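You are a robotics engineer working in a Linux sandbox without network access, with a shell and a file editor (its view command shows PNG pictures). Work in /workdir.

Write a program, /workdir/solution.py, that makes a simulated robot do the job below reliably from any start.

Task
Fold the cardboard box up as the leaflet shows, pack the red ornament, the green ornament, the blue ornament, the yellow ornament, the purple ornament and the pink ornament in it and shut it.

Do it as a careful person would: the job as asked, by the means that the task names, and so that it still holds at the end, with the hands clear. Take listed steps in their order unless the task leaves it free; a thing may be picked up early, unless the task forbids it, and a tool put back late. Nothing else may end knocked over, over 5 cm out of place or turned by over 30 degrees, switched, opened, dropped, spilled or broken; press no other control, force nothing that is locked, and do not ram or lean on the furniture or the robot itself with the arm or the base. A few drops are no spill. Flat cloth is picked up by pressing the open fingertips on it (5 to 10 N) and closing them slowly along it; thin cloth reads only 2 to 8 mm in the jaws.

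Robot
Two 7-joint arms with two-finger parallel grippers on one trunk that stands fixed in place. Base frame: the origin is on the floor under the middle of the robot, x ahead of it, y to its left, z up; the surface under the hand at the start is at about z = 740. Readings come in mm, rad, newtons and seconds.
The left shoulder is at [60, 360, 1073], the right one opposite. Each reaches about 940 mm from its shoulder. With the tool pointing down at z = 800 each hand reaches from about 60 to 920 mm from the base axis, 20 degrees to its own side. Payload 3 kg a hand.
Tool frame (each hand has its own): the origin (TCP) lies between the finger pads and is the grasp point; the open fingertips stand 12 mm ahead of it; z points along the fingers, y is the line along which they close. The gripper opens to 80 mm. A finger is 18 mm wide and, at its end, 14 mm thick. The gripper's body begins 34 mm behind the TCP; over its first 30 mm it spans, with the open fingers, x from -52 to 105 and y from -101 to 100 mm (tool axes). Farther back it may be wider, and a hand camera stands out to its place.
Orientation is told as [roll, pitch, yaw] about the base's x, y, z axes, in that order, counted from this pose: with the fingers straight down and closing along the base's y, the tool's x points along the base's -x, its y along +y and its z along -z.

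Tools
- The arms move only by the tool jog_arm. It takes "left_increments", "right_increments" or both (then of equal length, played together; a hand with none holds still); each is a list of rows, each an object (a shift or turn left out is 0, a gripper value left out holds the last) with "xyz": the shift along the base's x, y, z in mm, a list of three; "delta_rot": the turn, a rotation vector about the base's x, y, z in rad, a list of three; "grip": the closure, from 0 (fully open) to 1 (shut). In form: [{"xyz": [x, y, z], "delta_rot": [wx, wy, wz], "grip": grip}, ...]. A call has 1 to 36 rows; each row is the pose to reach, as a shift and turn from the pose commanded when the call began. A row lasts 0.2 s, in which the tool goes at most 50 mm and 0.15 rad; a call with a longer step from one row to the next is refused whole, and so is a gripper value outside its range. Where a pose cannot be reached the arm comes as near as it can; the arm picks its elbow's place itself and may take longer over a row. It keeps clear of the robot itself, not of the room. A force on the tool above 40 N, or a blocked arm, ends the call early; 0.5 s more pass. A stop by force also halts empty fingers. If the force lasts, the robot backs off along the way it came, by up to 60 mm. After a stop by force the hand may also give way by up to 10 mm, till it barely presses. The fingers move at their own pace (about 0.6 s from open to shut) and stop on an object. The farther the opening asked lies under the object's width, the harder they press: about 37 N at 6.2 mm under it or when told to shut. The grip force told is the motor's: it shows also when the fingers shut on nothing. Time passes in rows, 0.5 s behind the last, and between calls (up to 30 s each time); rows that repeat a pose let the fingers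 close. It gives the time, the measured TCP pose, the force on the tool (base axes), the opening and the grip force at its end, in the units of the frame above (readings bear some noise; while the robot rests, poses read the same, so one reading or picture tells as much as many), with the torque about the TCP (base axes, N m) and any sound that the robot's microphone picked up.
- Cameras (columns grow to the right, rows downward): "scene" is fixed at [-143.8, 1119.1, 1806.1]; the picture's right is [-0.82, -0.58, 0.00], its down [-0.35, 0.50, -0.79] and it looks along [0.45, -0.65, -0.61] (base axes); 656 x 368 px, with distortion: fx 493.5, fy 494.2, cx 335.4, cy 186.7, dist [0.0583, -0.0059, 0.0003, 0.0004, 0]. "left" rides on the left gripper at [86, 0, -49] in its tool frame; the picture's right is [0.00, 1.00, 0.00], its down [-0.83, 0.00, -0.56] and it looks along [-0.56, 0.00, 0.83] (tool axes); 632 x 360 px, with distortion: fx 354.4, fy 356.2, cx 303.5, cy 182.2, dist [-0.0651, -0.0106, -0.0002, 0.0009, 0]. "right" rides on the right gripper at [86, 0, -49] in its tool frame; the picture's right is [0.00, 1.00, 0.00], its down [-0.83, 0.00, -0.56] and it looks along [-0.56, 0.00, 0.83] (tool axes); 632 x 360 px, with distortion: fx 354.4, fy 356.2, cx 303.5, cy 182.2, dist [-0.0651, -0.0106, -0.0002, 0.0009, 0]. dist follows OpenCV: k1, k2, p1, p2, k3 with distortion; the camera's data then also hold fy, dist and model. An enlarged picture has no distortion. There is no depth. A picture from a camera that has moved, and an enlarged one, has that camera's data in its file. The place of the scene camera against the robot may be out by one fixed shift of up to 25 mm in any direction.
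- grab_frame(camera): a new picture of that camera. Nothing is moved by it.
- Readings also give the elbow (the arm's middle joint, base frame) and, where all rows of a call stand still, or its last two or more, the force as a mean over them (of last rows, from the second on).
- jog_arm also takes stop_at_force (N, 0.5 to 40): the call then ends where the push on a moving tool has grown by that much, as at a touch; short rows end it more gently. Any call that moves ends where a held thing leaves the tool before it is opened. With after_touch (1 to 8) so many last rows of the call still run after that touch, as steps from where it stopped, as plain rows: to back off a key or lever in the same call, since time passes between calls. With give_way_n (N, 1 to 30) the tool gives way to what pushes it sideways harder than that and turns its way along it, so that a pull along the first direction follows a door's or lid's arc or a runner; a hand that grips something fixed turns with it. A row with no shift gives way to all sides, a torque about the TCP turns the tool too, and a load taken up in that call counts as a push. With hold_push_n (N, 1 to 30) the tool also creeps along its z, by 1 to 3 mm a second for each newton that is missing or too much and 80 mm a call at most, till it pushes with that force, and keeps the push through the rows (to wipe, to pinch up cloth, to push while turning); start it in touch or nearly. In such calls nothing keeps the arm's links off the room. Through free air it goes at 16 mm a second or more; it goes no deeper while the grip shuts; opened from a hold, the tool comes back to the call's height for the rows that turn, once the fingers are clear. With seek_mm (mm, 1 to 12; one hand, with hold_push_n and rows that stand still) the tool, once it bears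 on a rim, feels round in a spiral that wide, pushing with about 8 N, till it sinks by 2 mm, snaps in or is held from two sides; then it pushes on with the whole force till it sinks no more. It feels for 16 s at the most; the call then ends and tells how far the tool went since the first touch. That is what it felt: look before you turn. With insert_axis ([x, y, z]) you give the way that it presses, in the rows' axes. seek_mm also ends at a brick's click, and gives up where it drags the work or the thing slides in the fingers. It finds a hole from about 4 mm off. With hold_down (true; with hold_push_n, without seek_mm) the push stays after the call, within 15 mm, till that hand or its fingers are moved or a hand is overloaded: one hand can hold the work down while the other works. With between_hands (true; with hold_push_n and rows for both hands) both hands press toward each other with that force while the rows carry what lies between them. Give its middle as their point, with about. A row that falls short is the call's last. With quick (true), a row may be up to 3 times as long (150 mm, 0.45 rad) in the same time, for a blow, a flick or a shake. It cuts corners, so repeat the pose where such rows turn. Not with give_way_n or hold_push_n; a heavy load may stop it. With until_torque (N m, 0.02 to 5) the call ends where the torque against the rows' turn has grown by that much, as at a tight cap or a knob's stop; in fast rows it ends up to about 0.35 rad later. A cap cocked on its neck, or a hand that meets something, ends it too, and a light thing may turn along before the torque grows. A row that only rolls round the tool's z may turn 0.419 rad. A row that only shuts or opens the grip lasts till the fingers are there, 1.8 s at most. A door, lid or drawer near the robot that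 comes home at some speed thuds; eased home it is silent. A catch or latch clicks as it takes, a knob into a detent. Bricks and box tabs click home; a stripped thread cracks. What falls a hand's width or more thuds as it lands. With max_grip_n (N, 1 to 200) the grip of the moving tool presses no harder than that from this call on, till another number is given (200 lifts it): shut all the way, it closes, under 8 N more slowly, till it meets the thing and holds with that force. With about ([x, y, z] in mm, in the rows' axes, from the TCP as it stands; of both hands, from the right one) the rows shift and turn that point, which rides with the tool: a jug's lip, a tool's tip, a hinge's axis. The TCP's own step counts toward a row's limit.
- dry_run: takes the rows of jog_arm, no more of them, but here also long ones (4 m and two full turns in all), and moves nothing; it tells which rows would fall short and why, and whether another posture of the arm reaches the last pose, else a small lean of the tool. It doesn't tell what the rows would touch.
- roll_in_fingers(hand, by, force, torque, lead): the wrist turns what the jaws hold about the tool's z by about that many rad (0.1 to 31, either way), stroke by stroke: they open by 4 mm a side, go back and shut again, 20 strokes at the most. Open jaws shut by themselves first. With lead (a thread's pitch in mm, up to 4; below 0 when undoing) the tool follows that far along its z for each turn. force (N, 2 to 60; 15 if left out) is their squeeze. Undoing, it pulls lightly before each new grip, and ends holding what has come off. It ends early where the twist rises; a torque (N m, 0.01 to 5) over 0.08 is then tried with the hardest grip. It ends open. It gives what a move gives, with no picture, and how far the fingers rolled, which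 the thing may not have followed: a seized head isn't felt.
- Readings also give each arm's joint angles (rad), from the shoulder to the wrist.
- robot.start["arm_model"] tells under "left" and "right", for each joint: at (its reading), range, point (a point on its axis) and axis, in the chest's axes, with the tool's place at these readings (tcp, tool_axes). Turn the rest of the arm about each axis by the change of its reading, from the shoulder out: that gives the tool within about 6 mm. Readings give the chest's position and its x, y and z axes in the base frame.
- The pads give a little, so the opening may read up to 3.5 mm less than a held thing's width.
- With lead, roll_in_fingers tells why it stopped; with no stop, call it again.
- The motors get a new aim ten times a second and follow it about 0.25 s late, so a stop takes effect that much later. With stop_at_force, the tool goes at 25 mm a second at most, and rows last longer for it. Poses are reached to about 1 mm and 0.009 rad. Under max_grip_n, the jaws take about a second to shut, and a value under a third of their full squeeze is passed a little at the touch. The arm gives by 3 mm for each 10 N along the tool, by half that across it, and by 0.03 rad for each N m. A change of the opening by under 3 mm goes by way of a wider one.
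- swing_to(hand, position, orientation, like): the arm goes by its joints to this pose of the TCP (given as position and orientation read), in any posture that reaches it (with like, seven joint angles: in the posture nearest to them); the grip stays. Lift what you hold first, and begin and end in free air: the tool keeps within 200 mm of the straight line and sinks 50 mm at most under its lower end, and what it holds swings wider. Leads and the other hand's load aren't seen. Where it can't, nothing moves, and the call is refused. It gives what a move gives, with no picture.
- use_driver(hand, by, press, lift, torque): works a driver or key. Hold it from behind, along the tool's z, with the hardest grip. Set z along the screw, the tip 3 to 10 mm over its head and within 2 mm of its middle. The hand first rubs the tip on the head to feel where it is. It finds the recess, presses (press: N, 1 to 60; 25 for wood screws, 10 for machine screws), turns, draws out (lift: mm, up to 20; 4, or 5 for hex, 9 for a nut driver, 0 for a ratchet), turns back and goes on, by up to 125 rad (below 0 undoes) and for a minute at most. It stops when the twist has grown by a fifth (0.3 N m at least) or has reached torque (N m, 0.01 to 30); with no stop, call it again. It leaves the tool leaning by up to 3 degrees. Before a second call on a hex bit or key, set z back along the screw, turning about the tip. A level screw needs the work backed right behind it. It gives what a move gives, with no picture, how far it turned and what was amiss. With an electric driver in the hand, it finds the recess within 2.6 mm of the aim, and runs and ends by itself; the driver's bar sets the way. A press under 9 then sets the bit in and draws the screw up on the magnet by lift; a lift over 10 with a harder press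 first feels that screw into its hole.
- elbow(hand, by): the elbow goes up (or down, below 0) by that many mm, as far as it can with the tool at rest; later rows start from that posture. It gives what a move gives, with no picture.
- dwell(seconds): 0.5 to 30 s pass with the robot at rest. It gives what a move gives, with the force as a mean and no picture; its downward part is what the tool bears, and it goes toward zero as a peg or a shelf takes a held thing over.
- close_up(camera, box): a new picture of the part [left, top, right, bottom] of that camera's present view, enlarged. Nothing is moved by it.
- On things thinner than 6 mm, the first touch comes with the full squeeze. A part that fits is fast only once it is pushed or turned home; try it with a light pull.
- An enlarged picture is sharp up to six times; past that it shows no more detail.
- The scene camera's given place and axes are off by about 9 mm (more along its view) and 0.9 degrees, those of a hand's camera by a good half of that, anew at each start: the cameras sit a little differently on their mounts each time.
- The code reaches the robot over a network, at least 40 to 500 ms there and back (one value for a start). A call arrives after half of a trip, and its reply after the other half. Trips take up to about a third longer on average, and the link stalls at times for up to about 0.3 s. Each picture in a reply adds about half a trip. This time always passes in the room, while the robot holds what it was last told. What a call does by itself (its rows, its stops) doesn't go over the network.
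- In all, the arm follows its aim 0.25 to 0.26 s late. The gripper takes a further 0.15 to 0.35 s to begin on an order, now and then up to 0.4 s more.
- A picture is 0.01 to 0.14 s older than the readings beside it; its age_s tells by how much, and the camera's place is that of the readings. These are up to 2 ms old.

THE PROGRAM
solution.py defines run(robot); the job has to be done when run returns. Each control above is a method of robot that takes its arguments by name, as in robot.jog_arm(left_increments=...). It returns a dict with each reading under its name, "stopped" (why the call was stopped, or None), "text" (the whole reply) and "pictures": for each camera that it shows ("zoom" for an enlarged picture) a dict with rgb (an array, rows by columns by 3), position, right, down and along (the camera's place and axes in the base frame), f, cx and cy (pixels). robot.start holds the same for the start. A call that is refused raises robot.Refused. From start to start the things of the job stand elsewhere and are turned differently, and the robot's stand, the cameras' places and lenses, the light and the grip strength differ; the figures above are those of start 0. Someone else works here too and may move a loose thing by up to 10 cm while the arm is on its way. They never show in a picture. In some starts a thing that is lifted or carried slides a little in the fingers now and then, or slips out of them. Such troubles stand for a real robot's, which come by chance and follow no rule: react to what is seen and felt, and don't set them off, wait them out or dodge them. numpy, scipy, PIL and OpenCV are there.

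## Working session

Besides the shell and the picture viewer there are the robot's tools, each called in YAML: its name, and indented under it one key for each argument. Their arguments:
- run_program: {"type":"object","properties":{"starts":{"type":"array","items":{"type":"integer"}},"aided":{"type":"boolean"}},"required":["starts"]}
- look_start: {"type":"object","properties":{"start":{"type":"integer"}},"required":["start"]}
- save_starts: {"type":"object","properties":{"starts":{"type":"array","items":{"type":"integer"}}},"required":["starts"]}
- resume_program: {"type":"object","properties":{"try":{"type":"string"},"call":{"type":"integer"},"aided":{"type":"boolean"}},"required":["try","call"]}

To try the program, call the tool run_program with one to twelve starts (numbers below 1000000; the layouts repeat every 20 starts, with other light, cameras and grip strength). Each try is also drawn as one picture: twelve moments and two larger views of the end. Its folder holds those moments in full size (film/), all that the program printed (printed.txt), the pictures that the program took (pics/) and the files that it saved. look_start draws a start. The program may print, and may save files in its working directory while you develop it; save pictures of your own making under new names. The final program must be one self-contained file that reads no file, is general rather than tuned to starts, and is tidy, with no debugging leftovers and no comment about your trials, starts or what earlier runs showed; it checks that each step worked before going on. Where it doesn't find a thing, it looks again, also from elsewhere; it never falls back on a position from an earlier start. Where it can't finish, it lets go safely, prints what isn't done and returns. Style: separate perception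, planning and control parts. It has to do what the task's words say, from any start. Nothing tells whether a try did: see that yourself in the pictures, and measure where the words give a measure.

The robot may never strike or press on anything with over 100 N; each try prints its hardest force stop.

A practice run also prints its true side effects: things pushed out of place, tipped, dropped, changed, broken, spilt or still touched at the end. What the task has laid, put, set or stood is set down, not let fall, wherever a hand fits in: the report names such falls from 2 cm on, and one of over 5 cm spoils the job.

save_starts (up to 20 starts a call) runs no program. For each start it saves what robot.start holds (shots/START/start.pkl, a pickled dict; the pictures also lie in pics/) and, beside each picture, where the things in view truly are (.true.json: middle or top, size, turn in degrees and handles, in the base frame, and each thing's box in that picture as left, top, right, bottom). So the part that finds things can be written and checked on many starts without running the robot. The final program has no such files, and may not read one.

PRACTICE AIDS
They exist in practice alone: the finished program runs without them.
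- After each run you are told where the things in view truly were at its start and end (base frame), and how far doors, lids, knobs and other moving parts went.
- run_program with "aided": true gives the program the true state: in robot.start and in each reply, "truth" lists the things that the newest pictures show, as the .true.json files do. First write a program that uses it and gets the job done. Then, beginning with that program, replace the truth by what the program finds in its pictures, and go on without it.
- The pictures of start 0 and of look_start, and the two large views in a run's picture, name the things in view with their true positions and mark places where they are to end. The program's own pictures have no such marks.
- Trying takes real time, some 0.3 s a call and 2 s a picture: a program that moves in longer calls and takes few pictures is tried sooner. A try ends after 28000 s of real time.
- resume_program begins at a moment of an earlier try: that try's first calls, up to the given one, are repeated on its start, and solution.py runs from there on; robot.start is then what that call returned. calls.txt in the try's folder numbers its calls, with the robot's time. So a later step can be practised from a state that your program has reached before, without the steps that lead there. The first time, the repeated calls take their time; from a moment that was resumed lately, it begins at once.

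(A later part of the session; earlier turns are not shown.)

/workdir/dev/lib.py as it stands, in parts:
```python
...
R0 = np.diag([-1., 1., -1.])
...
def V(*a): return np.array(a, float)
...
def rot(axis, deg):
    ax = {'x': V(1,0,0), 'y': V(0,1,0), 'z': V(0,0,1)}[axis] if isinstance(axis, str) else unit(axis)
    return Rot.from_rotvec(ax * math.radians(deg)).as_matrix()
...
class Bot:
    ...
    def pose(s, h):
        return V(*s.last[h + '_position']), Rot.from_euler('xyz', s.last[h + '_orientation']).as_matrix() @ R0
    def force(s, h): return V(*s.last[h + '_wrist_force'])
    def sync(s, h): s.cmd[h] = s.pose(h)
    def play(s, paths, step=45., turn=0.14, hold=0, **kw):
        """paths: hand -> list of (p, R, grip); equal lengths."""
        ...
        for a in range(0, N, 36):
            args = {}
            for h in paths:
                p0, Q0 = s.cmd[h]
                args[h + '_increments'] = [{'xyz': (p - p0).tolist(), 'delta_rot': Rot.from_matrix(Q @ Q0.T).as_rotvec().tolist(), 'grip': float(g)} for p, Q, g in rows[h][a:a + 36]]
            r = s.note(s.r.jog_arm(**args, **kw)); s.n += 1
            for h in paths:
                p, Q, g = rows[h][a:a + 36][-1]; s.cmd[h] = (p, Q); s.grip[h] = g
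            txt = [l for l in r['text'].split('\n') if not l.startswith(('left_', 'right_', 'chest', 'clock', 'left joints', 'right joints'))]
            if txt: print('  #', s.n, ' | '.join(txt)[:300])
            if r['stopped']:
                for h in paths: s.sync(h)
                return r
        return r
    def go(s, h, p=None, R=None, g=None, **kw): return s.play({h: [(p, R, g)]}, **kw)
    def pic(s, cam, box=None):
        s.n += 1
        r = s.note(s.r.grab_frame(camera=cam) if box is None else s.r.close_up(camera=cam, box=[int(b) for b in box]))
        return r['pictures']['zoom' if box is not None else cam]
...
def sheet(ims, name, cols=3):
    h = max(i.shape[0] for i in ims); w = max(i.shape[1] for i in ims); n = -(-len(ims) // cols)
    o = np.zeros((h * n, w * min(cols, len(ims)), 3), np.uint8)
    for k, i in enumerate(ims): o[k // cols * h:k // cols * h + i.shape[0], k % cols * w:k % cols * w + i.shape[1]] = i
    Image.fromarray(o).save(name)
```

View /workdir/runs/004_start0/s.png

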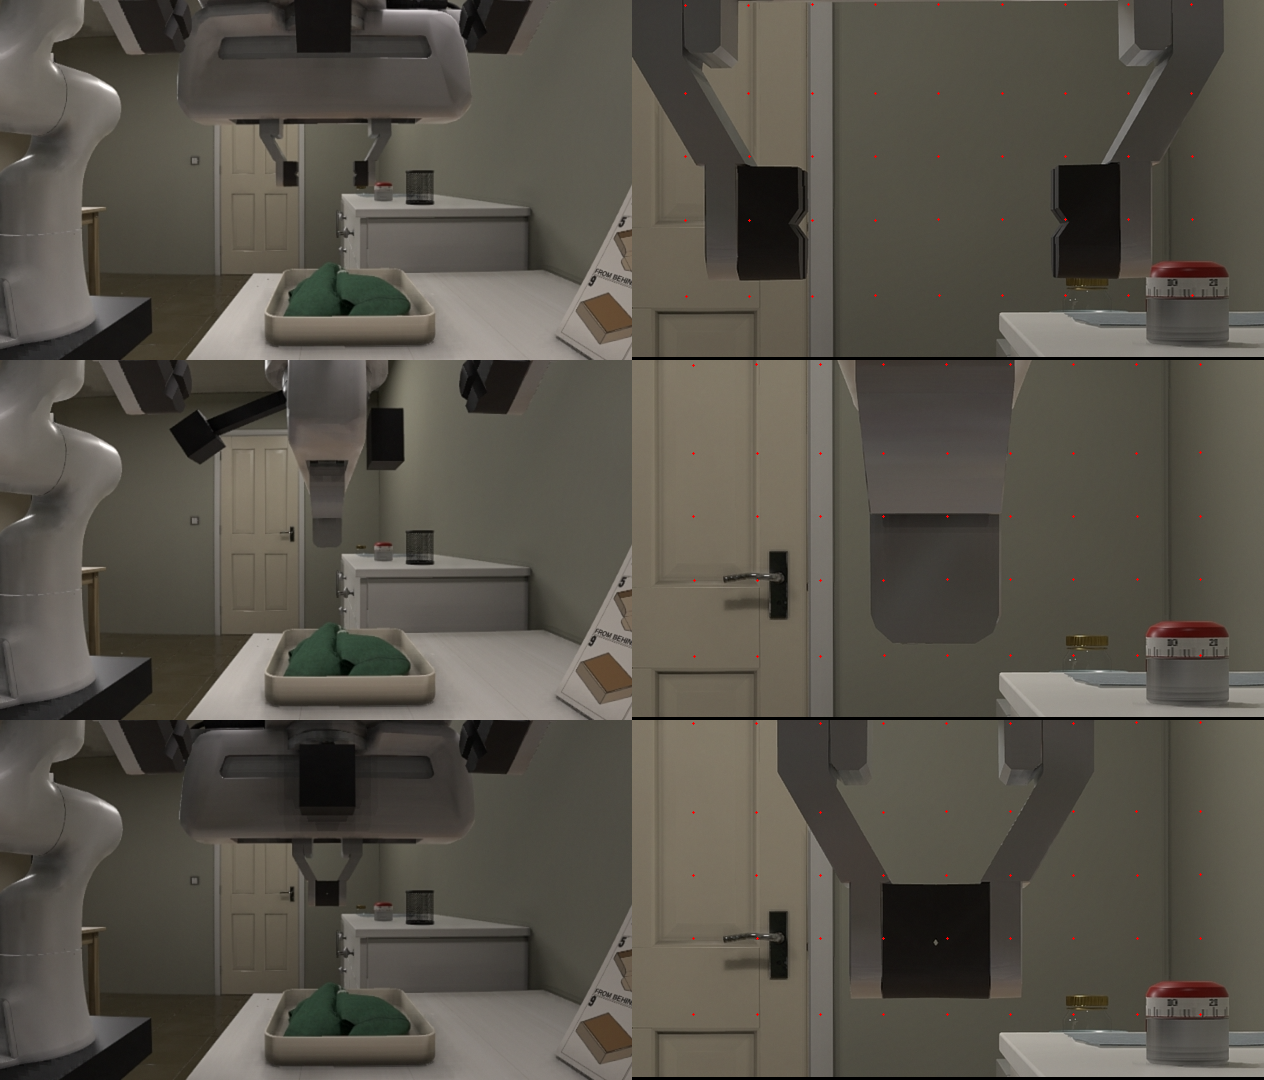

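```bash
cd /workdir; cat >> dev/lib.py <<'EOF'
class Box:
    def __init__(s, b):
        t = b.truth['cardboard box']; s.o = V(t['centre'][0], t['centre'][1], 740); s.R = rot('z', t['yaw'] + 90)
    def P(s, u, v, w): return s.o + s.R @ V(u, v, w)
    def loc(s, p): return (p - s.o) @ s.R
def ang(b):
    return ' '.join(''.join(w[0] for w in k.split()[2:]) + ':%d' % t['now'] for k, t in sorted(b.truth.items()) if 'now' in t and abs(t['now']) > 0.6)
def rep(b, B, h, tag=''):
    t = b.truth['cardboard box']
    print(tag, h[0], 'cmd', B.loc(b.cmd[h][0]), 'pos', B.loc(b.pose(h)[0]), 'F', b.force(h) @ B.R, 'op', b.last[h + '_opening'], '|', ang(b), '| box', t['centre'], t['yaw'], t.get('tilt'))
EOF
cat > dev/e2.py <<'EOF'
def run(robot):
    b=Bot(robot); B=Box(b); ims=[]
    RR=B.R@rot('x',35)@rot('z',90)@R0; RL=B.R@R0
    b.play({'left':[(B.P(0,150,150),RL,1)],'right':[(B.P(0,-60,150),RR,1)]})
    b.play({'left':[(B.P(0,147,20),RL,1)],'right':[(B.P(0,-60,25),RR,1)]})
    b.go('right',B.P(0,-60,5),stop_at_force=10,step=2); rep(b,B,'right')
    b.go('left',B.P(0,147,5),stop_at_force=3,step=1); rep(b,B,'left')
    z=B.loc(b.pose('left')[0])[2]
    b.go('left',B.P(0,147,z+.5),hold=2); rep(b,B,'left'); rep(b,B,'right')
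    b.go('left',B.P(0,130,z+.5),stop_at_force=4,step=1); rep(b,B,'left')
    v=B.loc(b.pose('left')[0])[1]
    b.pic('left')
    for a in (0,5,10,15,20,30,45):
        b.go('left',B.P(0,v-.5-38*(1-math.cos(math.radians(a))),z+.5+38*math.sin(math.radians(a))*(0.9)),step=3,hold=3); rep(b,B,'left',a)
        if a in (10,45): ims.append(b.pic('left')['rgb']); ims.append(b.pic('right')['rgb'])
    for vv in (115,108,102):
        b.go('left',B.P(0,vv,z+25),step=3,hold=3); rep(b,B,'left')
    b.go('left',B.P(0,150,z+25),step=10,hold=3); rep(b,B,'left')
    ims.append(b.pic('left')['rgb']);ims.append(b.pic('right')['rgb']); rep(b,B,'left')
    robot.dwell(seconds=10);b.pic('right'); rep(b,B,'left')
    for vv in (95,88,80):
        b.go('left',B.P(0,vv,z+25),step=6,hold=3); rep(b,B,'left')
        b.go('left',B.P(0,150,z+25),step=10,hold=3); rep(b,B,'left')
    sheet(ims,'s.png',2)
EOF
./mk dev/e2.py
```

```text
(no output)
```

run_program:
  starts: [0]
  aided: true

```text
start 0: the program ran to its end; ended at 64 s after 32 calls; force stops 1, the hardest at 40 N; side effects: none; picture: runs/005_start0/film.png
truly, at the start (base frame, mm): cardboard box middle [513.0, 139.0, 741.0], turned -89.0 degrees; red ornament middle [434.0, -52.0, 754.0], turned -90.0 degrees; cardboard box inside top [515.0, 139.0, 743.0], turned -89.0 degrees; green ornament middle [434.0, -128.0, 754.0], turned -73.0 degrees; blue ornament middle [510.0, -52.0, 754.0], turned -56.0 degrees; yellow ornament middle [510.0, -128.0, 754.0], turned -39.0 degrees; purple ornament middle [586.0, -52.0, 754.0], turned -22.0 degrees; pink ornament middle [586.0, -128.0, 754.0], turned -5.0 degrees; cardboard box left side middle [512.0, 245.0, 741.0], turned to 0.0 degrees (shut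 90.0, open 0.0); cardboard box left front ear middle [422.0, 244.0, 741.0], turned to 0.0 degrees (shut 90.0, open 0.0); cardboard box left back ear middle [600.0, 246.0, 741.0], turned to 0.0 degrees (shut 90.0, open 0.0); blue t-shirt middle [477.0, -310.0, 766.0]; cardboard box front wall middle [424.0, 138.0, 741.0], turned to -0.0 degrees (shut 90.0, open 0.0); cardboard box back wall middle [602.0, 140.0, 741.0], turned to -0.0 degrees (shut 90.0, open 0.0); cardboard box wall top middle [402.0, 138.0, 741.0], turned to -0.0 degrees (shut 90.0, open 0.0); folded red t-shirt middle [713.0, -272.0, 770.0], turned -89.0 degrees
truly, at the end (base frame, mm): cardboard box middle [515.0, 129.0, 742.0], turned -88.0 degrees; red ornament middle [434.0, -52.0, 754.0], turned -90.0 degrees; cardboard box inside top [517.0, 129.0, 743.0], turned -88.0 degrees; green ornament middle [434.0, -128.0, 754.0], turned -73.0 degrees; yellow ornament middle [510.0, -128.0, 754.0], turned -39.0 degrees; cardboard box right side middle [518.0, 23.0, 742.0], turned to 0.0 degrees (shut 90.0, open 0.0); cardboard box left side middle [512.0, 235.0, 742.0], turned to -0.0 degrees (shut 90.0, open 0.0); cardboard box front wall middle [427.0, 127.0, 742.0], turned to 0.0 degrees (shut 90.0, open 0.0); cardboard box right front ear middle [428.0, 21.0, 742.0], turned to 0.0 degrees (shut 90.0, open 0.0); cardboard box back wall middle [604.0, 131.0, 742.0], turned to -0.0 degrees (shut 90.0, open 0.0); cardboard box left back ear middle [600.0, 237.0, 742.0], turned to 0.0 degrees (shut 90.0, open 0.0); cardboard box left front ear middle [423.0, 233.0, 742.0], turned to 0.0 degrees (shut 90.0, open 0.0); cardboard box wall top middle [404.0, 126.0, 742.0], turned to -0.0 degrees (shut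 90.0, open 0.0); cardboard box inner wall middle [381.0, 126.0, 742.0], turned to -0.0 degrees (shut 90.0, open 0.0); green t-shirt middle [501.0, 434.0, 766.0]; cream tray middle [510.0, 435.0, 760.0], turned -90.0 degrees
truly, parts that move: cardboard box left side turns from 90 (shut) to 0 (open) degrees: 0 at the start, 0 to 0 on the way, -0 at the end; cardboard box left front ear turns from 90 (shut) to 0 (open) degrees: 0 at the start, 0 to 0 on the way, 0 at the end; cardboard box left back ear turns from 90 (shut) to 0 (open) degrees: 0 at the start, 0 to 0 on the way, 0 at the end; cardboard box front wall turns from 90 (shut) to 0 (open) degrees: -0 at the start, -0 to -0 on the way, 0 at the end; cardboard box back wall turns from 90 (shut) to 0 (open) degrees: -0 at the start, -0 to -0 on the way, -0 at the end; cardboard box wall top turns from 90 (shut) to 0 (open) degrees: -0 at the start, -0 to -0 on the way, -0 at the end; cardboard box right side turns from 90 (shut) to 0 (open) degrees: 0 at the start, 0 to 0 on the way, 0 at the end; cardboard box right back ear turns from 90 (shut) to 0 (open) degrees: 0 at the start, 0 to 0 on the way, 0 at the end
 0.0 |  | box [515.0, 129.0, 742.0] -88.0 0
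  # 13 stops so far: 1, the hardest at 40 N
15 l cmd [ -0.  128.3  21.8] pos [  0.4 127.6  21.8] F [0.8 0.3 1.2] op 0.0 |  | box [515.0, 129.0, 742.0] -88.0 0
  # 14 stops so far: 1, the hardest at 40 N
20 l cmd [ -0.  127.3  24.6] pos [  0.6 127.4  24.1] F [ 0.5 -0.3  0.6] op 0.0 |  | box [515.0, 129.0, 742.0] -88.0 0
  # 15 stops so far: 1, the hardest at 40 N
30 l cmd [  0.  124.5  30. ] pos [ -0.4 124.4  29.9] F [0.1 0.1 0.2] op 0.0 |  | box [515.0, 129.0, 742.0] -88.0 0
  # 16 stops so far: 1, the hardest at 40 N
45 l cmd [ -0.  118.5  37.1] pos [ -0.1 118.   37. ] F [ 0.4 -0.2 -0.9] op 0.0 |  | box [515.0, 129.0, 742.0] -88.0 0
  # 19 stops so far: 1, the hardest at 40 N
 l cmd [  0.  115.   37.4] pos [ -0.3 114.9  37.8] F [ 0.2  0.3 -0.2] op 0.0 |  | box [515.0, 129.0, 742.0] -88.0 0
  # 20 stops so far: 1, the hardest at 40 N
 l cmd [  0.  108.   37.4] pos [  0.2 107.3  38.1] F [-0.4  0.4  0.4] op 0.0 |  | box [515.0, 129.0, 742.0] -88.0 0
  # 21 stops so far: 1, the hardest at 40 N
 l cmd [  0.  102.   37.4] pos [ -0.1 101.6  38.1] F [ 0.8  0.8 -0.2] op 0.0 |  | box [515.0, 129.0, 742.0] -88.0 0
  # 22 stops so far: 1, the hardest at 40 N
 l cmd [  0.  150.   37.4] pos [ -0.1 149.2  38.1] F [ 0.4 -0.1  0.2] op 0.0 |  | box [515.0, 129.0, 742.0] -88.0 0
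 l cmd [  0.  150.   37.4] pos [ -0.1 149.2  38.1] F [ 0.4 -0.1  0.2] op 0.0 |  | box [515.0, 129.0, 742.0] -88.0 0
 l cmd [  0.  150.   37.4] pos [ -0.1 149.2  38.1] F [ 0.4 -0.1  0.2] op 0.0 |  | box [515.0, 129.0, 742.0] -88.0 0
  # 26 stops so far: 1, the hardest at 40 N
 l cmd [ 0.  95.  37.4] pos [ 0.1 94.5 37.3] F [-0.5 -0.1  0.2] op 0.0 |  | box [515.0, 129.0, 742.0] -88.0 0
  # 27 stops so far: 1, the hardest at 40 N
 l cmd [  0.  150.   37.4] pos [ -0.6 149.9  37.9] F [-0.3  0.9  0. ] op 0.0 |  | box [515.0, 129.0, 742.0] -88.0 0
  # 28 stops so far: 1, the hardest at 40 N
 l cmd [ 0.  88.  37.4] pos [-0.4 87.3 37.6] F [ 0.5 -0.8 -0.6] op 0.0 |  | box [515.0, 129.0, 742.0] -88.0 0
  # 29 stops so far: 1, the hardest at 40 N
 l cmd [  0.  150.   37.4] pos [ -0.2 149.5  37.4] F [ 0.   0.6 -0.6] op 0.0 |  | box [515.0, 129.0, 742.0] -88.0 0
  # 30 stops so far: 1, the hardest at 40 N
 l cmd [ 0.  80.  37.4] pos [ 0.1 80.  37.4] F [ 0.   0.2 -0.4] op 0.0 |  | box [515.0, 129.0, 742.0] -88.0 0
  # 31 stops so far: 1, the hardest at 40 N
 l cmd [  0.  150.   37.4] pos [ -0.3 149.3  37.3] F [ 0.2 -1.   0.2] op 0.0 |  | box [515.0, 129.0, 742.0] -88.0 0
```

```bash
cd /workdir; head -16 runs/005_start0/printed.txt | cut -c1-330
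```

```text
  # 2 stops so far: 1, the hardest at 40 N | stopped in row 3 (right hand): the force on the tool passed its limit at 40 N (the readings are from after the stop); the commanded pose is now the measured one
  # 3 stops so far: 1, the hardest at 40 N | stopped in row 6 (right hand): the force on the tool changed by as much as was asked; the commanded pose now lies on the row's line, as far along as the tool got
 r cmd [ -0.3 -59.3  30.9] pos [ -0.3 -59.3  30.9] F [-0.3  1.3  0.8] op 0.2 |  | box [513.0, 139.0, 741.0] -89.0 0
  # 4 stops so far: 1, the hardest at 40 N | stopped in row 19 (left hand): the force on the tool changed by as much as was asked; the commanded pose now lies on the row's line, as far along as the tool got
 l cmd [ -0.6 147.6  12.4] pos [ -0.6 147.6  12.4] F [-0.  -0.5 -0.3] op 0.0 |  | box [513.0, 139.0, 741.0] -89.0 0
  # 5 stops so far: 1, the hardest at 40 N
 l cmd [ -0.  147.   12.9] pos [  0.4 146.5  12.5] F [ 0.1 -0.   0.5] op 0.0 |  | box [513.0, 139.0, 741.0] -89.0 0
 r cmd [ -0.3 -59.3  30.9] pos [  0.4 -60.5  31.2] F [ 0.5 -0.2 -0.3] op 0.2 |  | box [513.0, 139.0, 741.0] -89.0 0
  # 6 stops so far: 1, the hardest at 40 N
 l cmd [  0.  130.   12.9] pos [  0.4 130.1  13. ] F [ 0.7 -0.7 -0.5] op 0.0 |  | box [515.0, 131.0, 742.0] -89.0 0
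  # 8 stops so far: 1, the hardest at 40 N
0 l cmd [  0.  129.6  12.9] pos [  0.3 129.6  13. ] F [ 0.1  0.4 -0.1] op 0.0 |  | box [515.0, 129.0, 742.0] -88.0 0
  # 9 stops so far: 1, the hardest at 40 N
5 l cmd [ -0.  129.5  15.9] pos [  0.6 128.8  14.9] F [ 0.2 -0.2 -0.2] op 0.0 |  | box [515.0, 129.0, 742.0] -88.0 0
  # 10 stops so far: 1, the hardest at 40 N
10 l cmd [  0.  129.   18.8] pos [  0.6 128.8  18.6] F [ 0.3  0.2 -0.4] op 0.0 |  | box [515.0, 129.0, 742.0] -88.0 0
```

```bash
cd /workdir; sed -i "s/'left joints', 'right joints'))\]/'left joints', 'right joints', 'stops so far'))]/" dev/lib.py
python3 - <<'EOF'
s=open('/workdir/dev/lib.py').read()
s=s.replace("print('  #', s.n, ' | '.join(txt)[:300])","print('  #', s.n, ' | '.join(txt).replace('the force on the tool changed by as much as was asked; the commanded pose now lies on the row\\'s line, as far along as the tool got','touch')[:200])")
s=s.replace("""print(tag, h[0], 'cmd', B.loc(b.cmd[h][0]), 'pos', B.loc(b.pose(h)[0]), 'F', b.force(h) @ B.R, 'op', b.last[h + '_opening'], '|', ang(b), '| box', t['centre'], t['yaw'], t.get('tilt'))""",
"""print(tag, h[0], B.loc(b.cmd[h][0]), 'e', (b.pose(h)[0] - b.cmd[h][0]) @ B.R, 'F', b.force(h) @ B.R, 'o', b.last[h + '_opening'], '|', ang(b), '|', B.loc(V(*t['centre'])).round().astype(int), int(t['yaw']), t.get('tilt') or '')""")
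open('/workdir/dev/lib.py','w').write(s)
s=open('/workdir/dev/e2.py').read()
s=s.replace("rot('x',35)@rot('z',90)","rot('x',35)@rot('z',-90)")
s=s.replace("""rep(b,B,'right')
    b.go('left',B.P(0,147,5)""","""rep(b,B,'right')
    b.go('right',b.cmd['right'][0]-V(0,0,4),step=2,hold=2); rep(b,B,'right')
    b.go('left',B.P(0,147,5)""")
open('/workdir/dev/e2.py','w').write(s)
EOF
./mk dev/e2.py
```

```text
(no output)
```

run_program:
  starts: [0]
  aided: true

```text
start 0: the program ran to its end; ended at 63 s after 33 calls; force stops 0; side effects: ornament box is still touched; picture: runs/006_start0/film.png
truly, at the start (base frame, mm): cardboard box middle [513.0, 139.0, 741.0], turned -89.0 degrees; red ornament middle [434.0, -52.0, 754.0], turned -90.0 degrees; cardboard box inside top [515.0, 139.0, 743.0], turned -89.0 degrees; green ornament middle [434.0, -128.0, 754.0], turned -73.0 degrees; blue ornament middle [510.0, -52.0, 754.0], turned -56.0 degrees; yellow ornament middle [510.0, -128.0, 754.0], turned -39.0 degrees; purple ornament middle [586.0, -52.0, 754.0], turned -22.0 degrees; pink ornament middle [586.0, -128.0, 754.0], turned -5.0 degrees; cardboard box left side middle [512.0, 245.0, 741.0], turned to 0.0 degrees (shut 90.0, open 0.0); cardboard box left front ear middle [422.0, 244.0, 741.0], turned to 0.0 degrees (shut 90.0, open 0.0); cardboard box left back ear middle [600.0, 246.0, 741.0], turned to 0.0 degrees (shut 90.0, open 0.0); blue t-shirt middle [477.0, -310.0, 766.0]; cardboard box front wall middle [424.0, 138.0, 741.0], turned to -0.0 degrees (shut 90.0, open 0.0); cardboard box back wall middle [602.0, 140.0, 741.0], turned to -0.0 degrees (shut 90.0, open 0.0); cardboard box wall top middle [402.0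, 138.0, 741.0], turned to -0.0 degrees (shut 90.0, open 0.0); folded red t-shirt middle [713.0, -272.0, 770.0], turned -89.0 degrees
truly, at the end (base frame, mm): cardboard box middle [516.0, 131.0, 741.0], turned -89.0 degrees; red ornament middle [434.0, -52.0, 754.0], turned -90.0 degrees; cardboard box inside top [518.0, 131.0, 743.0], turned -89.0 degrees; green ornament middle [434.0, -128.0, 754.0], turned -73.0 degrees; cardboard box right side middle [518.0, 24.0, 742.0], turned to 0.0 degrees (shut 90.0, open 0.0); cardboard box left side middle [514.0, 237.0, 741.0], turned to 0.0 degrees (shut 90.0, open 0.0); cardboard box front wall middle [427.0, 129.0, 742.0], turned to 0.0 degrees (shut 90.0, open 0.0); cardboard box right front ear middle [428.0, 23.0, 742.0], turned to 0.0 degrees (shut 90.0, open 0.0); cardboard box back wall middle [605.0, 132.0, 741.0], turned to -0.0 degrees (shut 90.0, open 0.0); cardboard box left front ear middle [424.0, 235.0, 742.0], turned to 0.0 degrees (shut 90.0, open 0.0); cardboard box left back ear middle [602.0, 238.0, 742.0], turned to 0.0 degrees (shut 90.0, open 0.0); cardboard box wall top middle [404.0, 128.0, 742.0], turned to -0.0 degrees (shut 90.0, open 0.0); cardboard box inner wall middle [382.0, 128.0, 742.0], turned to -0.0 degrees (shut 90.0, open 0.0); green t-shirt middle [501.0, 434.0, 766.0]; cream tray middle [510.0, 435.0, 760.0], turned -90.0 degrees; drying board middle [510.0, -90.0, 743.0], turned -90.0 degrees
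truly, parts that move: cardboard box left side turns from 90 (shut) to 0 (open) degrees: 0 at the start, 0 to 0 on the way, 0 at the end; cardboard box left front ear turns from 90 (shut) to 0 (open) degrees: 0 at the start, 0 to 0 on the way, 0 at the end; cardboard box left back ear turns from 90 (shut) to 0 (open) degrees: 0 at the start, 0 to 0 on the way, 0 at the end; cardboard box front wall turns from 90 (shut) to 0 (open) degrees: -0 at the start, -0 to -0 on the way, 0 at the end; cardboard box back wall turns from 90 (shut) to 0 (open) degrees: -0 at the start, -0 to -0 on the way, -0 at the end; cardboard box wall top turns from 90 (shut) to 0 (open) degrees: -0 at the start, -0 to -0 on the way, -0 at the end; cardboard box right side turns from 90 (shut) to 0 (open) degrees: 0 at the start, 0 to 0 on the way, 0 at the end; cardboard box right back ear turns from 90 (shut) to 0 (open) degrees: 0 at the start, 0 to 0 on the way, 0 at the end
  # 3 stopped in row 7 (right hand): touch
 r [  0.4 -59.4  18. ] e [0. 0. 0.] F [-0.  -0.5  0.8] o 0.0 |  | [0 0 1] -89 
 r [  0.4 -59.4  14. ] e [0.  0.  3.8] F [-2.5 -1.4  9.4] o 0.0 |  | [0 0 1] -89 
  # 5 stopped in row 10 (left hand): touch
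 l [ -1.2 146.7  12.2] e [0. 0. 0.] F [-0.4  0.8 -0.3] o 0.0 |  | [0 0 1] -89 
 l [ -0.  147.   12.7] e [ 0.5 -0.2 -0.3] F [-0.3  0.3  0.4] o 0.0 |  | [0 0 1] -89 
 r [  0.4 -59.4  14. ] e [-0.  -0.1  4.1] F [-0.8 -0.4 -0.1] o 0.0 |  | [0 0 1] -89 
 l [  0.  130.   12.7] e [-0.1  0.4  0.1] F [-0.2  1.3 -0.1] o 0.0 |  | [ 2 -8  2] -89 
0 l [ -0.  129.9  12.7] e [ 0.5 -0.2  0.2] F [0.1 0.7 0.2] o 0.0 |  | [ 2 -9  2] -89 
5 l [ -0.  129.8  15.7] e [ 0.4 -0.2  0.2] F [-0.6 -0.3  0.7] o 0.0 |  | [ 2 -9  1] -89 
10 l [ -0.  129.3  18.6] e [0.5 0.4 0.6] F [0.2 0.1 0.3] o 0.0 |  | [ 2 -9  1] -89 
15 l [  0.  128.6  21.6] e [-0.1  0.6  0.1] F [0.2 0.2 0.4] o 0.0 |  | [ 2 -9  1] -89 
20 l [  0.  127.6  24.4] e [-0.4 -0.   0.1] F [0.4 0.4 0.2] o 0.0 |  | [ 2 -9  1] -89 
30 l [  0.  124.8  29.8] e [-0.7 -0.9  0.5] F [0.2 0.2 0.6] o 0.0 |  | [ 2 -9  1] -89 
45 l [ -0.  118.8  36.9] e [-0.8 -0.1 -0.3] F [ 0.5 -0.4  0. ] o 0.0 |  | [ 2 -9  1] -89 
 l [  0.  115.   37.2] e [-0.3  1.   0.6] F [0.3 0.5 0.3] o 0.0 |  | [ 2 -9  1] -89 
 l [  0.  108.   37.2] e [-0.8  0.3  0.8] F [-1.  -0.7 -0.5] o 0.0 |  | [ 2 -9  1] -89 
 l [  0.  102.   37.2] e [-0.7 -0.1  0.7] F [-0.1  0.   0.3] o 0.0 |  | [ 2 -9  1] -89 
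 l [  0.  150.   37.2] e [ 0.  -0.4 -0.5] F [ 0.1 -0.4  0.3] o 0.0 |  | [ 2 -9  1] -89 
 l [  0.  150.   37.2] e [ 0.  -0.4 -0.5] F [ 0.1 -0.4  0.3] o 0.0 |  | [ 2 -9  1] -89 
 l [  0.  150.   37.2] e [ 0.  -0.4 -0.5] F [ 0.1 -0.4  0.3] o 0.0 |  | [ 2 -9  1] -89 
 l [ 0.  95.  37.2] e [-0.1 -0.2  0.4] F [ 0.8 -0.7  1.7] o 0.0 |  | [ 2 -8  1] -89 
 l [  0.  150.   37.2] e [-0.4  0.2  0.4] F [-0.8  0.4 -0.2] o 0.0 |  | [ 3 -8  1] -89 
 l [ 0.  88.  37.2] e [-0.2  1.5 -0.5] F [ 0.3  5.2 -0.4] o 0.0 |  | [ 3 -8  1] -89 
 l [  0.  150.   37.2] e [ 0.4 -0.3 -0.2] F [0.  0.2 0.4] o 0.0 |  | [ 3 -8  1] -89 
 l [ 0.  80.  37.2] e [-0.5  4.6 -0.1] F [ 1.3  9.5 -0.9] o 0.0 |  | [ 3 -8  1] -89 
 l [  0.  150.   37.2] e [ 0.  -0.2  0.5] F [-0.8 -0.2 -2.3] o 0.0 |  | [ 3 -8  1] -89
```

```bash
cd /workdir; python3 - <<'EOF'
s=open('/workdir/dev/e2.py').read()
s=s.replace("""    b.go('right',b.cmd['right'][0]-V(0,0,4),step=2,hold=2); rep(b,B,'right')""","""    b.go('right',hold=5,hold_push_n=20,hold_down=True,insert_axis=[0,0,-1]); rep(b,B,'right')""")
s=s.replace("    sheet(ims","    rep(b,B,'right'); b.go('right',b.cmd['right'][0]+V(0,0,30),hold=2); rep(b,B,'right')\n    sheet(ims")
open('/workdir/dev/e2.py','w').write(s)
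EOF
./mk dev/e2.py
```

```text
(no output)
```

resume_program:
  try: "006_start0"
  call: 1
  aided: true

```text
start 0: the program ran to its end; ended at 65 s after 34 calls; force stops 0; side effects: none; picture: runs/007_start0/film.png
truly, at the start (base frame, mm): cardboard box middle [513.0, 139.0, 741.0], turned -89.0 degrees; red ornament middle [434.0, -52.0, 754.0], turned -90.0 degrees; cardboard box inside top [515.0, 139.0, 743.0], turned -89.0 degrees; green ornament middle [434.0, -128.0, 754.0], turned -73.0 degrees; blue ornament middle [510.0, -52.0, 754.0], turned -56.0 degrees; yellow ornament middle [510.0, -128.0, 754.0], turned -39.0 degrees; purple ornament middle [586.0, -52.0, 754.0], turned -22.0 degrees; pink ornament middle [586.0, -128.0, 754.0], turned -5.0 degrees; cardboard box left side middle [512.0, 245.0, 741.0], turned to 0.0 degrees (shut 90.0, open 0.0); cardboard box left front ear middle [422.0, 244.0, 741.0], turned to 0.0 degrees (shut 90.0, open 0.0); cardboard box left back ear middle [600.0, 246.0, 741.0], turned to 0.0 degrees (shut 90.0, open 0.0); blue t-shirt middle [477.0, -310.0, 766.0]; cardboard box front wall middle [424.0, 138.0, 741.0], turned to -0.0 degrees (shut 90.0, open 0.0); cardboard box back wall middle [602.0, 140.0, 741.0], turned to -0.0 degrees (shut 90.0, open 0.0); cardboard box wall top middle [402.0, 138.0, 741.0], turned to -0.0 degrees (shut 90.0, open 0.0); folded red t-shirt middle [713.0, -272.0, 770.0], turned -89.0 degrees
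truly, at the end (base frame, mm): cardboard box middle [515.0, 138.0, 742.0], turned -89.0 degrees; red ornament middle [434.0, -52.0, 754.0], turned -90.0 degrees; cardboard box inside top [517.0, 138.0, 743.0], turned -89.0 degrees; green ornament middle [434.0, -128.0, 754.0], turned -73.0 degrees; cardboard box left side middle [514.0, 244.0, 742.0], turned to 0.0 degrees (shut 90.0, open 0.0); cardboard box right side middle [516.0, 32.0, 742.0], turned to 0.9 degrees (shut 90.0, open 0.0); cardboard box left front ear middle [424.0, 243.0, 742.0], turned to 0.0 degrees (shut 90.0, open 0.0); cardboard box right front ear middle [426.0, 31.0, 742.0], turned to 0.0 degrees (shut 90.0, open 0.0); cardboard box left back ear middle [602.0, 245.0, 742.0], turned to 0.1 degrees (shut 90.0, open 0.0); cardboard box front wall middle [426.0, 137.0, 742.0], turned to 0.1 degrees (shut 90.0, open 0.0); cardboard box back wall middle [604.0, 139.0, 742.0], turned to 0.1 degrees (shut 90.0, open 0.0); cardboard box wall top middle [403.0, 137.0, 742.0], turned to -0.0 degrees (shut 90.0, open 0.0); green t-shirt middle [501.0, 434.0, 766.0]; cream tray middle [510.0, 435.0, 760.0], turned -90.0 degrees; cardboard box inner wall middle [381.0, 136.0, 742.0], turned to -0.0 degrees (shut 90.0, open 0.0); drying board middle [510.0, -90.0, 743.0], turned -90.0 degrees
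truly, parts that move: cardboard box left side turns from 90 (shut) to 0 (open) degrees: 0 at the start, 0 to 11.5 on the way, 0 at the end; cardboard box left front ear turns from 90 (shut) to 0 (open) degrees: 0 at the start, 0 to 0 on the way, 0 at the end; cardboard box left back ear turns from 90 (shut) to 0 (open) degrees: 0 at the start, 0 to 0.1 on the way, 0.1 at the end; cardboard box front wall turns from 90 (shut) to 0 (open) degrees: -0 at the start, -0 to 0.1 on the way, 0.1 at the end; cardboard box back wall turns from 90 (shut) to 0 (open) degrees: -0 at the start, -0 to 0.3 on the way, 0.1 at the end; cardboard box wall top turns from 90 (shut) to 0 (open) degrees: -0 at the start, -0 to -0 on the way, -0 at the end; cardboard box right side turns from 90 (shut) to 0 (open) degrees: 0 at the start, 0 to 1 on the way, 0.9 at the end; cardboard box right back ear turns from 90 (shut) to 0 (open) degrees: 0 at the start, 0 to 0.1 on the way, 0.1 at the end
  # 3 stopped in row 6 (right hand): touch
 r [  0.1 -59.4  18.1] e [0. 0. 0.] F [-0.7 -0.7  0. ] o 0.0 |  | [1 0 1] -89 
 r [  0.1 -59.4  18.1] e [-0.1  0.  -0.4] F [-3.8 -0.5 20.5] o 0.0 |  | [1 0 1] -89 
  # 5 stopped in row 10 (left hand): touch
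 l [  1.  146.5  12.6] e [0. 0. 0.] F [-0.4  0.5  0.7] o 0.0 |  | [1 0 1] -89 
 l [ -0.  147.   13.1] e [ 0.2  0.3 -0.4] F [ 0.4 -0.  -0.2] o 0.0 |  | [1 0 1] -89 
 r [  0.1 -59.4  18.1] e [ 0.   0.  -0.4] F [-3.6  0.3 19.3] o 0.0 |  | [1 0 1] -89 
  # 7 stopped in row 11 (left hand): touch
 l [  0.9 138.7  13.7] e [0. 0. 0.] F [ 0.7  1.5 -0.2] o 0.0 |  | [1 0 1] -89 
0 l [  0.  138.2  13.1] e [0.4 0.4 0.2] F [1.8 0.9 0.8] o 0.0 |  | [1 0 1] -89 
5 l [ -0.  138.1  16.1] e [-0.4  0.5 -0.9] F [ 0.7  2.8 -1.6] o 0.0 | ls:2 | [1 0 1] -89 
10 l [  0.  137.6  19. ] e [-0.1  0.8 -1. ] F [ 0.4  2.9 -1.9] o 0.0 | ls:6 | [1 0 1] -89 
15 l [ -0.  136.9  22. ] e [-0.6  1.  -1.3] F [ 0.5  3.4 -2. ] o 0.0 | ls:9 | [1 0 1] -89 
20 l [ -0.  135.9  24.8] e [-0.4  1.1 -1.4] F [ 0.9  5.6 -1.9] o 0.0 | ls:11 | [1 0 2] -89 
30 l [ -0.  133.1  30.2] e [-1.  -0.1 -0.4] F [-0.7  0.  -0.9] o 0.0 | rs:1 | [1 0 1] -89 
45 l [ -0.  127.1  37.3] e [-0.6  0.5 -0.6] F [-1.   0.   0.3] o 0.0 | rs:1 | [1 0 1] -89 
 l [  0.  115.   37.6] e [-1.2 -0.5  0. ] F [-0.5  0.4  0.3] o 0.0 | rs:1 | [1 0 1] -89 
 l [  0.  108.   37.6] e [-0.9 -0.3  0.4] F [ 0.1 -0.3 -0.6] o 0.0 | rs:1 | [1 0 1] -89 
 l [  0.  102.   37.6] e [-0.6  0.2  0. ] F [ 0.8  0.2 -0.2] o 0.0 | rs:1 | [1 0 1] -89 
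 l [  0.  150.   37.6] e [-0.6  0.4  1. ] F [ 0.3 -0.6  0.3] o 0.0 | rs:0 | [1 0 1] -89 
 l [  0.  150.   37.6] e [-0.6  0.4  1. ] F [ 0.3 -0.6  0.3] o 0.0 | rs:0 | [1 0 1] -89 
 l [  0.  150.   37.6] e [-0.6  0.4  1. ] F [ 0.3 -0.6  0.3] o 0.0 | rs:0 | [1 0 1] -89 
 l [ 0.  95.  37.6] e [-0.6 -0.1 -0.1] F [0.1 0.1 0.5] o 0.0 | rs:0 | [1 0 1] -89 
 l [  0.  150.   37.6] e [-1.4 -0.3 -0.1] F [-0.6  0.1  0. ] o 0.0 | rs:0 | [2 0 1] -89 
 l [ 0.  88.  37.6] e [-0.   1.9 -0.7] F [ 0.2  4.4 -1. ] o 0.0 | rs:0 | [2 0 1] -89 
 l [  0.  150.   37.6] e [-0.8  0.1 -0.2] F [-0.7 -0.1  0. ] o 0.0 | rs:0 | [2 0 1] -89 
 l [ 0.  80.  37.6] e [-0.6  4.9 -1.1] F [ 0.2 13.1 -1.7] o 0.0 | rs:0 | [ 3 -1  1] -89 
 l [  0.  150.   37.6] e [-0.8  0.  -0.4] F [0.6 0.6 0.6] o 0.0 | rs:0 | [ 3 -1  1] -89 
 r [  0.1 -59.4  18.1] e [ 1.5 -1.3 -0.2] F [-2.8 -2.4 19.7] o 0.0 | rs:0 | [ 3 -1  1] -89 
 r [  0.1 -59.4  48.1] e [ -0.4   0.3 -11.1] F [ 0.3 -0.  -0.2] o 0.0 | rs:0 | [ 2 -1  2] -89
```

```bash
cd /workdir; cat > dev/e2.py <<'EOF'
def run(robot):
    b=Bot(robot); B=Box(b); ims=[]
    RR=B.R@rot('x',42)@rot('z',-90)@R0; RL=B.R@R0
    U=-30
    b.play({'left':[(B.P(U,150,150),RL,1)],'right':[(B.P(35,-35,150),RR,1)]})
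    b.play({'left':[(B.P(U,147,20),RL,1)],'right':[(B.P(35,-35,25),RR,1)]})
    b.go('right',B.P(35,-35,5),stop_at_force=5,step=2)
    b.go('right',hold=5,hold_push_n=25,hold_down=True,insert_axis=[0,0,-1]); rep(b,B,'right')
    b.go('left',B.P(U,147,5),stop_at_force=3,step=1)
    z=B.loc(b.pose('left')[0])[2]
    b.go('left',B.P(U,147,z),hold=2)
    b.go('left',B.P(U,130,z),stop_at_force=4,step=1); rep(b,B,'left')
    v=B.loc(b.pose('left')[0])[1]
    b.pic('left'); b.pic('right')
    for a in (0,5,10,15,20,30,40):
        b.go('left',B.P(U,v-4-38*(1-math.cos(math.radians(a))),z+38*math.sin(math.radians(a))*(0.95)),step=3,hold=3); rep(b,B,'left',a)
    for vv in (120,112,105,100):
        b.go('left',B.P(U,vv,z+22),step=3,hold=3); rep(b,B,'left')
    ims.append(b.pic('left')['rgb']);ims.append(b.pic('right')['rgb'])
    b.go('left',B.P(U,150,z+22),step=10,hold=3); rep(b,B,'left')
    robot.dwell(seconds=10);b.pic('right'); rep(b,B,'left')
    for vv in (92,85,78,70):
        b.go('left',B.P(U,vv,z+22),step=6,hold=3); rep(b,B,'left')
        b.go('left',B.P(U,150,z+22),step=10,hold=3); rep(b,B,'left')
    ims.append(b.pic('left')['rgb']);ims.append(b.pic('right')['rgb'])
    robot.dwell(seconds=30);b.pic('right'); rep(b,B,'left')
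    sheet(ims,'s.png',2)
EOF
./mk dev/e2.py
```

```text
(no output)
```

run_program:
  starts: [0]
  aided: true

```text
start 0: the program ran to its end; ended at 103 s after 37 calls; force stops 0; side effects: ornament box is still touched; picture: runs/008_start0/film.png
truly, at the start (base frame, mm): cardboard box middle [513.0, 139.0, 741.0], turned -89.0 degrees; red ornament middle [434.0, -52.0, 754.0], turned -90.0 degrees; cardboard box inside top [515.0, 139.0, 743.0], turned -89.0 degrees; green ornament middle [434.0, -128.0, 754.0], turned -73.0 degrees; blue ornament middle [510.0, -52.0, 754.0], turned -56.0 degrees; yellow ornament middle [510.0, -128.0, 754.0], turned -39.0 degrees; purple ornament middle [586.0, -52.0, 754.0], turned -22.0 degrees; pink ornament middle [586.0, -128.0, 754.0], turned -5.0 degrees; cardboard box left side middle [512.0, 245.0, 741.0], turned to 0.0 degrees (shut 90.0, open 0.0); cardboard box left front ear middle [422.0, 244.0, 741.0], turned to 0.0 degrees (shut 90.0, open 0.0); cardboard box left back ear middle [600.0, 246.0, 741.0], turned to 0.0 degrees (shut 90.0, open 0.0); blue t-shirt middle [477.0, -310.0, 766.0]; cardboard box front wall middle [424.0, 138.0, 741.0], turned to -0.0 degrees (shut 90.0, open 0.0); cardboard box back wall middle [602.0, 140.0, 741.0], turned to -0.0 degrees (shut 90.0, open 0.0); cardboard box wall top middle [402.0, 138.0, 741.0], turned to -0.0 degrees (shut 90.0, open 0.0); folded red t-shirt middle [713.0, -272.0, 770.0], turned -89.0 degrees
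truly, at the end (base frame, mm): cardboard box middle [515.0, 140.0, 741.0], turned -89.0 degrees; red ornament middle [434.0, -52.0, 754.0], turned -90.0 degrees; cardboard box inside top [516.0, 140.0, 743.0], turned -89.0 degrees; green ornament middle [434.0, -128.0, 754.0], turned -73.0 degrees; yellow ornament middle [510.0, -128.0, 754.0], turned -39.0 degrees; cardboard box left side middle [514.0, 246.0, 742.0], turned to 0.1 degrees (shut 90.0, open 0.0); cardboard box back wall middle [603.0, 141.0, 741.0], turned to 0.2 degrees (shut 90.0, open 0.0); cardboard box left front ear middle [424.0, 245.0, 742.0], turned to -0.0 degrees (shut 90.0, open 0.0); cardboard box right side middle [516.0, 34.0, 742.0], turned to 0.2 degrees (shut 90.0, open 0.0); cardboard box front wall middle [426.0, 139.0, 742.0], turned to -0.0 degrees (shut 90.0, open 0.0); cardboard box left back ear middle [602.0, 247.0, 742.0], turned to 0.1 degrees (shut 90.0, open 0.0); cardboard box lid middle [687.0, 142.0, 742.0], turned to -0.1 degrees (shut 90.0, open 0.0); cardboard box right front ear middle [426.0, 33.0, 742.0], turned to -0.0 degrees (shut 90.0, open 0.0); green t-shirt middle [501.0, 434.0, 766.0]; cream tray middle [510.0, 435.0, 760.0], turned -90.0 degrees; cardboard box wall top middle [403.0, 139.0, 742.0], turned to -0.0 degrees (shut 90.0, open 0.0)
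truly, parts that move: cardboard box left side turns from 90 (shut) to 0 (open) degrees: 0 at the start, 0 to 0.1 on the way, 0.1 at the end; cardboard box left front ear turns from 90 (shut) to 0 (open) degrees: 0 at the start, 0 to 0 on the way, -0 at the end; cardboard box left back ear turns from 90 (shut) to 0 (open) degrees: 0 at the start, 0 to 0.1 on the way, 0.1 at the end; cardboard box front wall turns from 90 (shut) to 0 (open) degrees: -0 at the start, -0 to -0 on the way, -0 at the end; cardboard box back wall turns from 90 (shut) to 0 (open) degrees: -0 at the start, -0 to 0.2 on the way, 0.2 at the end; cardboard box wall top turns from 90 (shut) to 0 (open) degrees: -0 at the start, -0 to -0 on the way, -0 at the end; cardboard box right side turns from 90 (shut) to 0 (open) degrees: 0 at the start, 0 to 0.2 on the way, 0.2 at the end; cardboard box right back ear turns from 90 (shut) to 0 (open) degrees: 0 at the start, 0 to 0.2 on the way, 0.2 at the end
  # 3 stopped in row 6 (right hand): touch
 r [ 36.  -34.3  18.2] e [-0.1  0.  -0.5] F [-6.5 -4.2 23.7] o 0.0 |  | [1 0 1] -89 
  # 5 stopped in row 10 (left hand): touch
  # 7 stopped in row 4 (left hand): touch
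 l [-28.1 145.7  12.3] e [0. 0. 0.] F [-0.5 -0.6  3.1] o 0.0 |  | [1 1 1] -89 
0 l [-30.  141.7  12.5] e [-0.3  0.5 -0.1] F [0.4 1.  2.3] o 0.0 |  | [1 1 1] -89 
5 l [-30.  141.6  15.6] e [-0.1  0.3 -1.6] F [-0.9  0.1 -0.3] o 0.0 |  | [1 1 1] -89 
10 l [-30.  141.1  18.8] e [-0.  -0.2 -1.7] F [ 0.1 -0.5 -0.2] o 0.0 |  | [1 1 1] -89 
15 l [-30.  140.4  21.8] e [-0.6 -0.5 -0.8] F [0.5 0.4 1.1] o 0.0 |  | [1 1 1] -89 
20 l [-30.  139.4  24.8] e [-1.1  0.5 -1.6] F [ 0.1 -0.2 -0.6] o 0.0 |  | [1 1 1] -89 
30 l [-30.  136.6  30.5] e [-1.3  0.4 -1.4] F [0.1 0.6 0.3] o 0.0 |  | [1 1 1] -89 
40 l [-30.  132.8  35.7] e [-1.3 -1.  -1.2] F [-0.7  0.  -0.9] o 0.0 |  | [1 1 1] -89 
 l [-30.  120.   34.5] e [-1.1 -0.9 -1.8] F [-1.   0.   0.3] o 0.0 |  | [1 1 1] -89 
 l [-30.  112.   34.5] e [-0.5  0.1 -0.9] F [0.6 0.4 0.6] o 0.0 |  | [1 1 1] -89 
 l [-30.  105.   34.5] e [-1.3 -0.  -0.2] F [-0.1  0.   0.3] o 0.0 |  | [1 1 1] -89 
 l [-30.  100.   34.5] e [-1.  -0.4 -0.9] F [ 0.1 -0.4  0.3] o 0.0 |  | [1 1 1] -89 
 l [-30.  150.   34.5] e [-0.7 -0.3 -1. ] F [-0.3 -0.2 -0.5] o 0.0 |  | [1 1 1] -89 
 l [-30.  150.   34.5] e [-0.7 -0.3 -1. ] F [-0.3 -0.2 -0.5] o 0.0 |  | [1 1 1] -89 
 l [-30.   92.   34.5] e [-0.5 -0.2 -1.1] F [-0.8  0.4 -0.2] o 0.0 |  | [1 1 1] -89 
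 l [-30.  150.   34.5] e [-1.4  0.3 -1.4] F [-0.9 -0.1 -0.7] o 0.0 |  | [1 1 1] -89 
 l [-30.   85.   34.5] e [-0.9 -0.3 -1.3] F [ 0.1 -0.4 -0.3] o 0.0 |  | [1 1 1] -89 
 l [-30.  150.   34.5] e [-0.3 -0.5 -1.4] F [ 0.   0.  -0.5] o 0.0 |  | [1 1 1] -89 
 l [-30.   78.   34.5] e [-1.   0.6 -1.4] F [ 0.5 -0.   0.7] o 0.0 |  | [1 1 1] -89 
 l [-30.  150.   34.5] e [-1.  -0.8 -1. ] F [0.  0.6 0.8] o 0.0 |  | [1 1 1] -89 
 l [-30.   70.   34.5] e [-0.9 -0.4 -0.9] F [ 0.1  0.5 -0.2] o 0.0 |  | [1 1 1] -89 
 l [-30.  150.   34.5] e [-1.   0.2 -1.2] F [-0.3  0.2 -0.5] o 0.0 |  | [2 1 1] -89 
 l [-30.  150.   34.5] e [-1.   0.2 -1.2] F [-0.3  0.2 -0.5] o 0.0 |  | [2 1 1] -89
```

```bash
cd /workdir; cat > dev/e2.py <<'EOF'
def run(robot):
    b=Bot(robot); B=Box(b); ims=[]
    RR=B.R@rot('x',42)@rot('z',-90)@R0; RL=B.R@R0
    U=-30
    b.play({'left':[(B.P(U,150,150),RL,1)],'right':[(B.P(35,-35,150),RR,1)]})
    b.play({'left':[(B.P(U,144,20),RL,1)],'right':[(B.P(35,-35,25),RR,1)]})
    b.go('right',B.P(35,-35,5),stop_at_force=5,step=2)
    b.go('right',hold=5,hold_push_n=25,hold_down=True,insert_axis=[0,0,-1]); rep(b,B,'right')
    b.go('left',B.P(U,144,5),stop_at_force=3,step=1)
    z=B.loc(b.pose('left')[0])[2]
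    b.pic('left'); b.pic('right')
    b.play({'left':[(B.P(U,144,z+.3),)]*7+[(B.P(U,144,z+h),) for h in (2,4,6,8,10,12,14,16,18,20)]},hold=2,hold_push_n=8,insert_axis=list(B.R@V(0,-1,0))); rep(b,B,'left'); b.sync('left'); rep(b,B,'left')
    for vv in (120,112,105,100):
        b.go('left',B.P(U,vv,z+20),step=3,hold=3); rep(b,B,'left')
    ims.append(b.pic('left')['rgb']);ims.append(b.pic('right')['rgb'])
    b.go('left',B.P(U,150,z+20),step=10,hold=3); rep(b,B,'left')
    robot.dwell(seconds=10);b.pic('right'); rep(b,B,'left')
    for vv in (92,85,78,70):
        b.go('left',B.P(U,vv,z+20),step=6,hold=3); rep(b,B,'left')
        b.go('left',B.P(U,150,z+20),step=10,hold=3); rep(b,B,'left')
    ims.append(b.pic('left')['rgb']);ims.append(b.pic('right')['rgb'])
    robot.dwell(seconds=30);b.pic('right'); rep(b,B,'left')
    sheet(ims,'s.png',2)
EOF
./mk dev/e2.py
```

```text
(no output)
```

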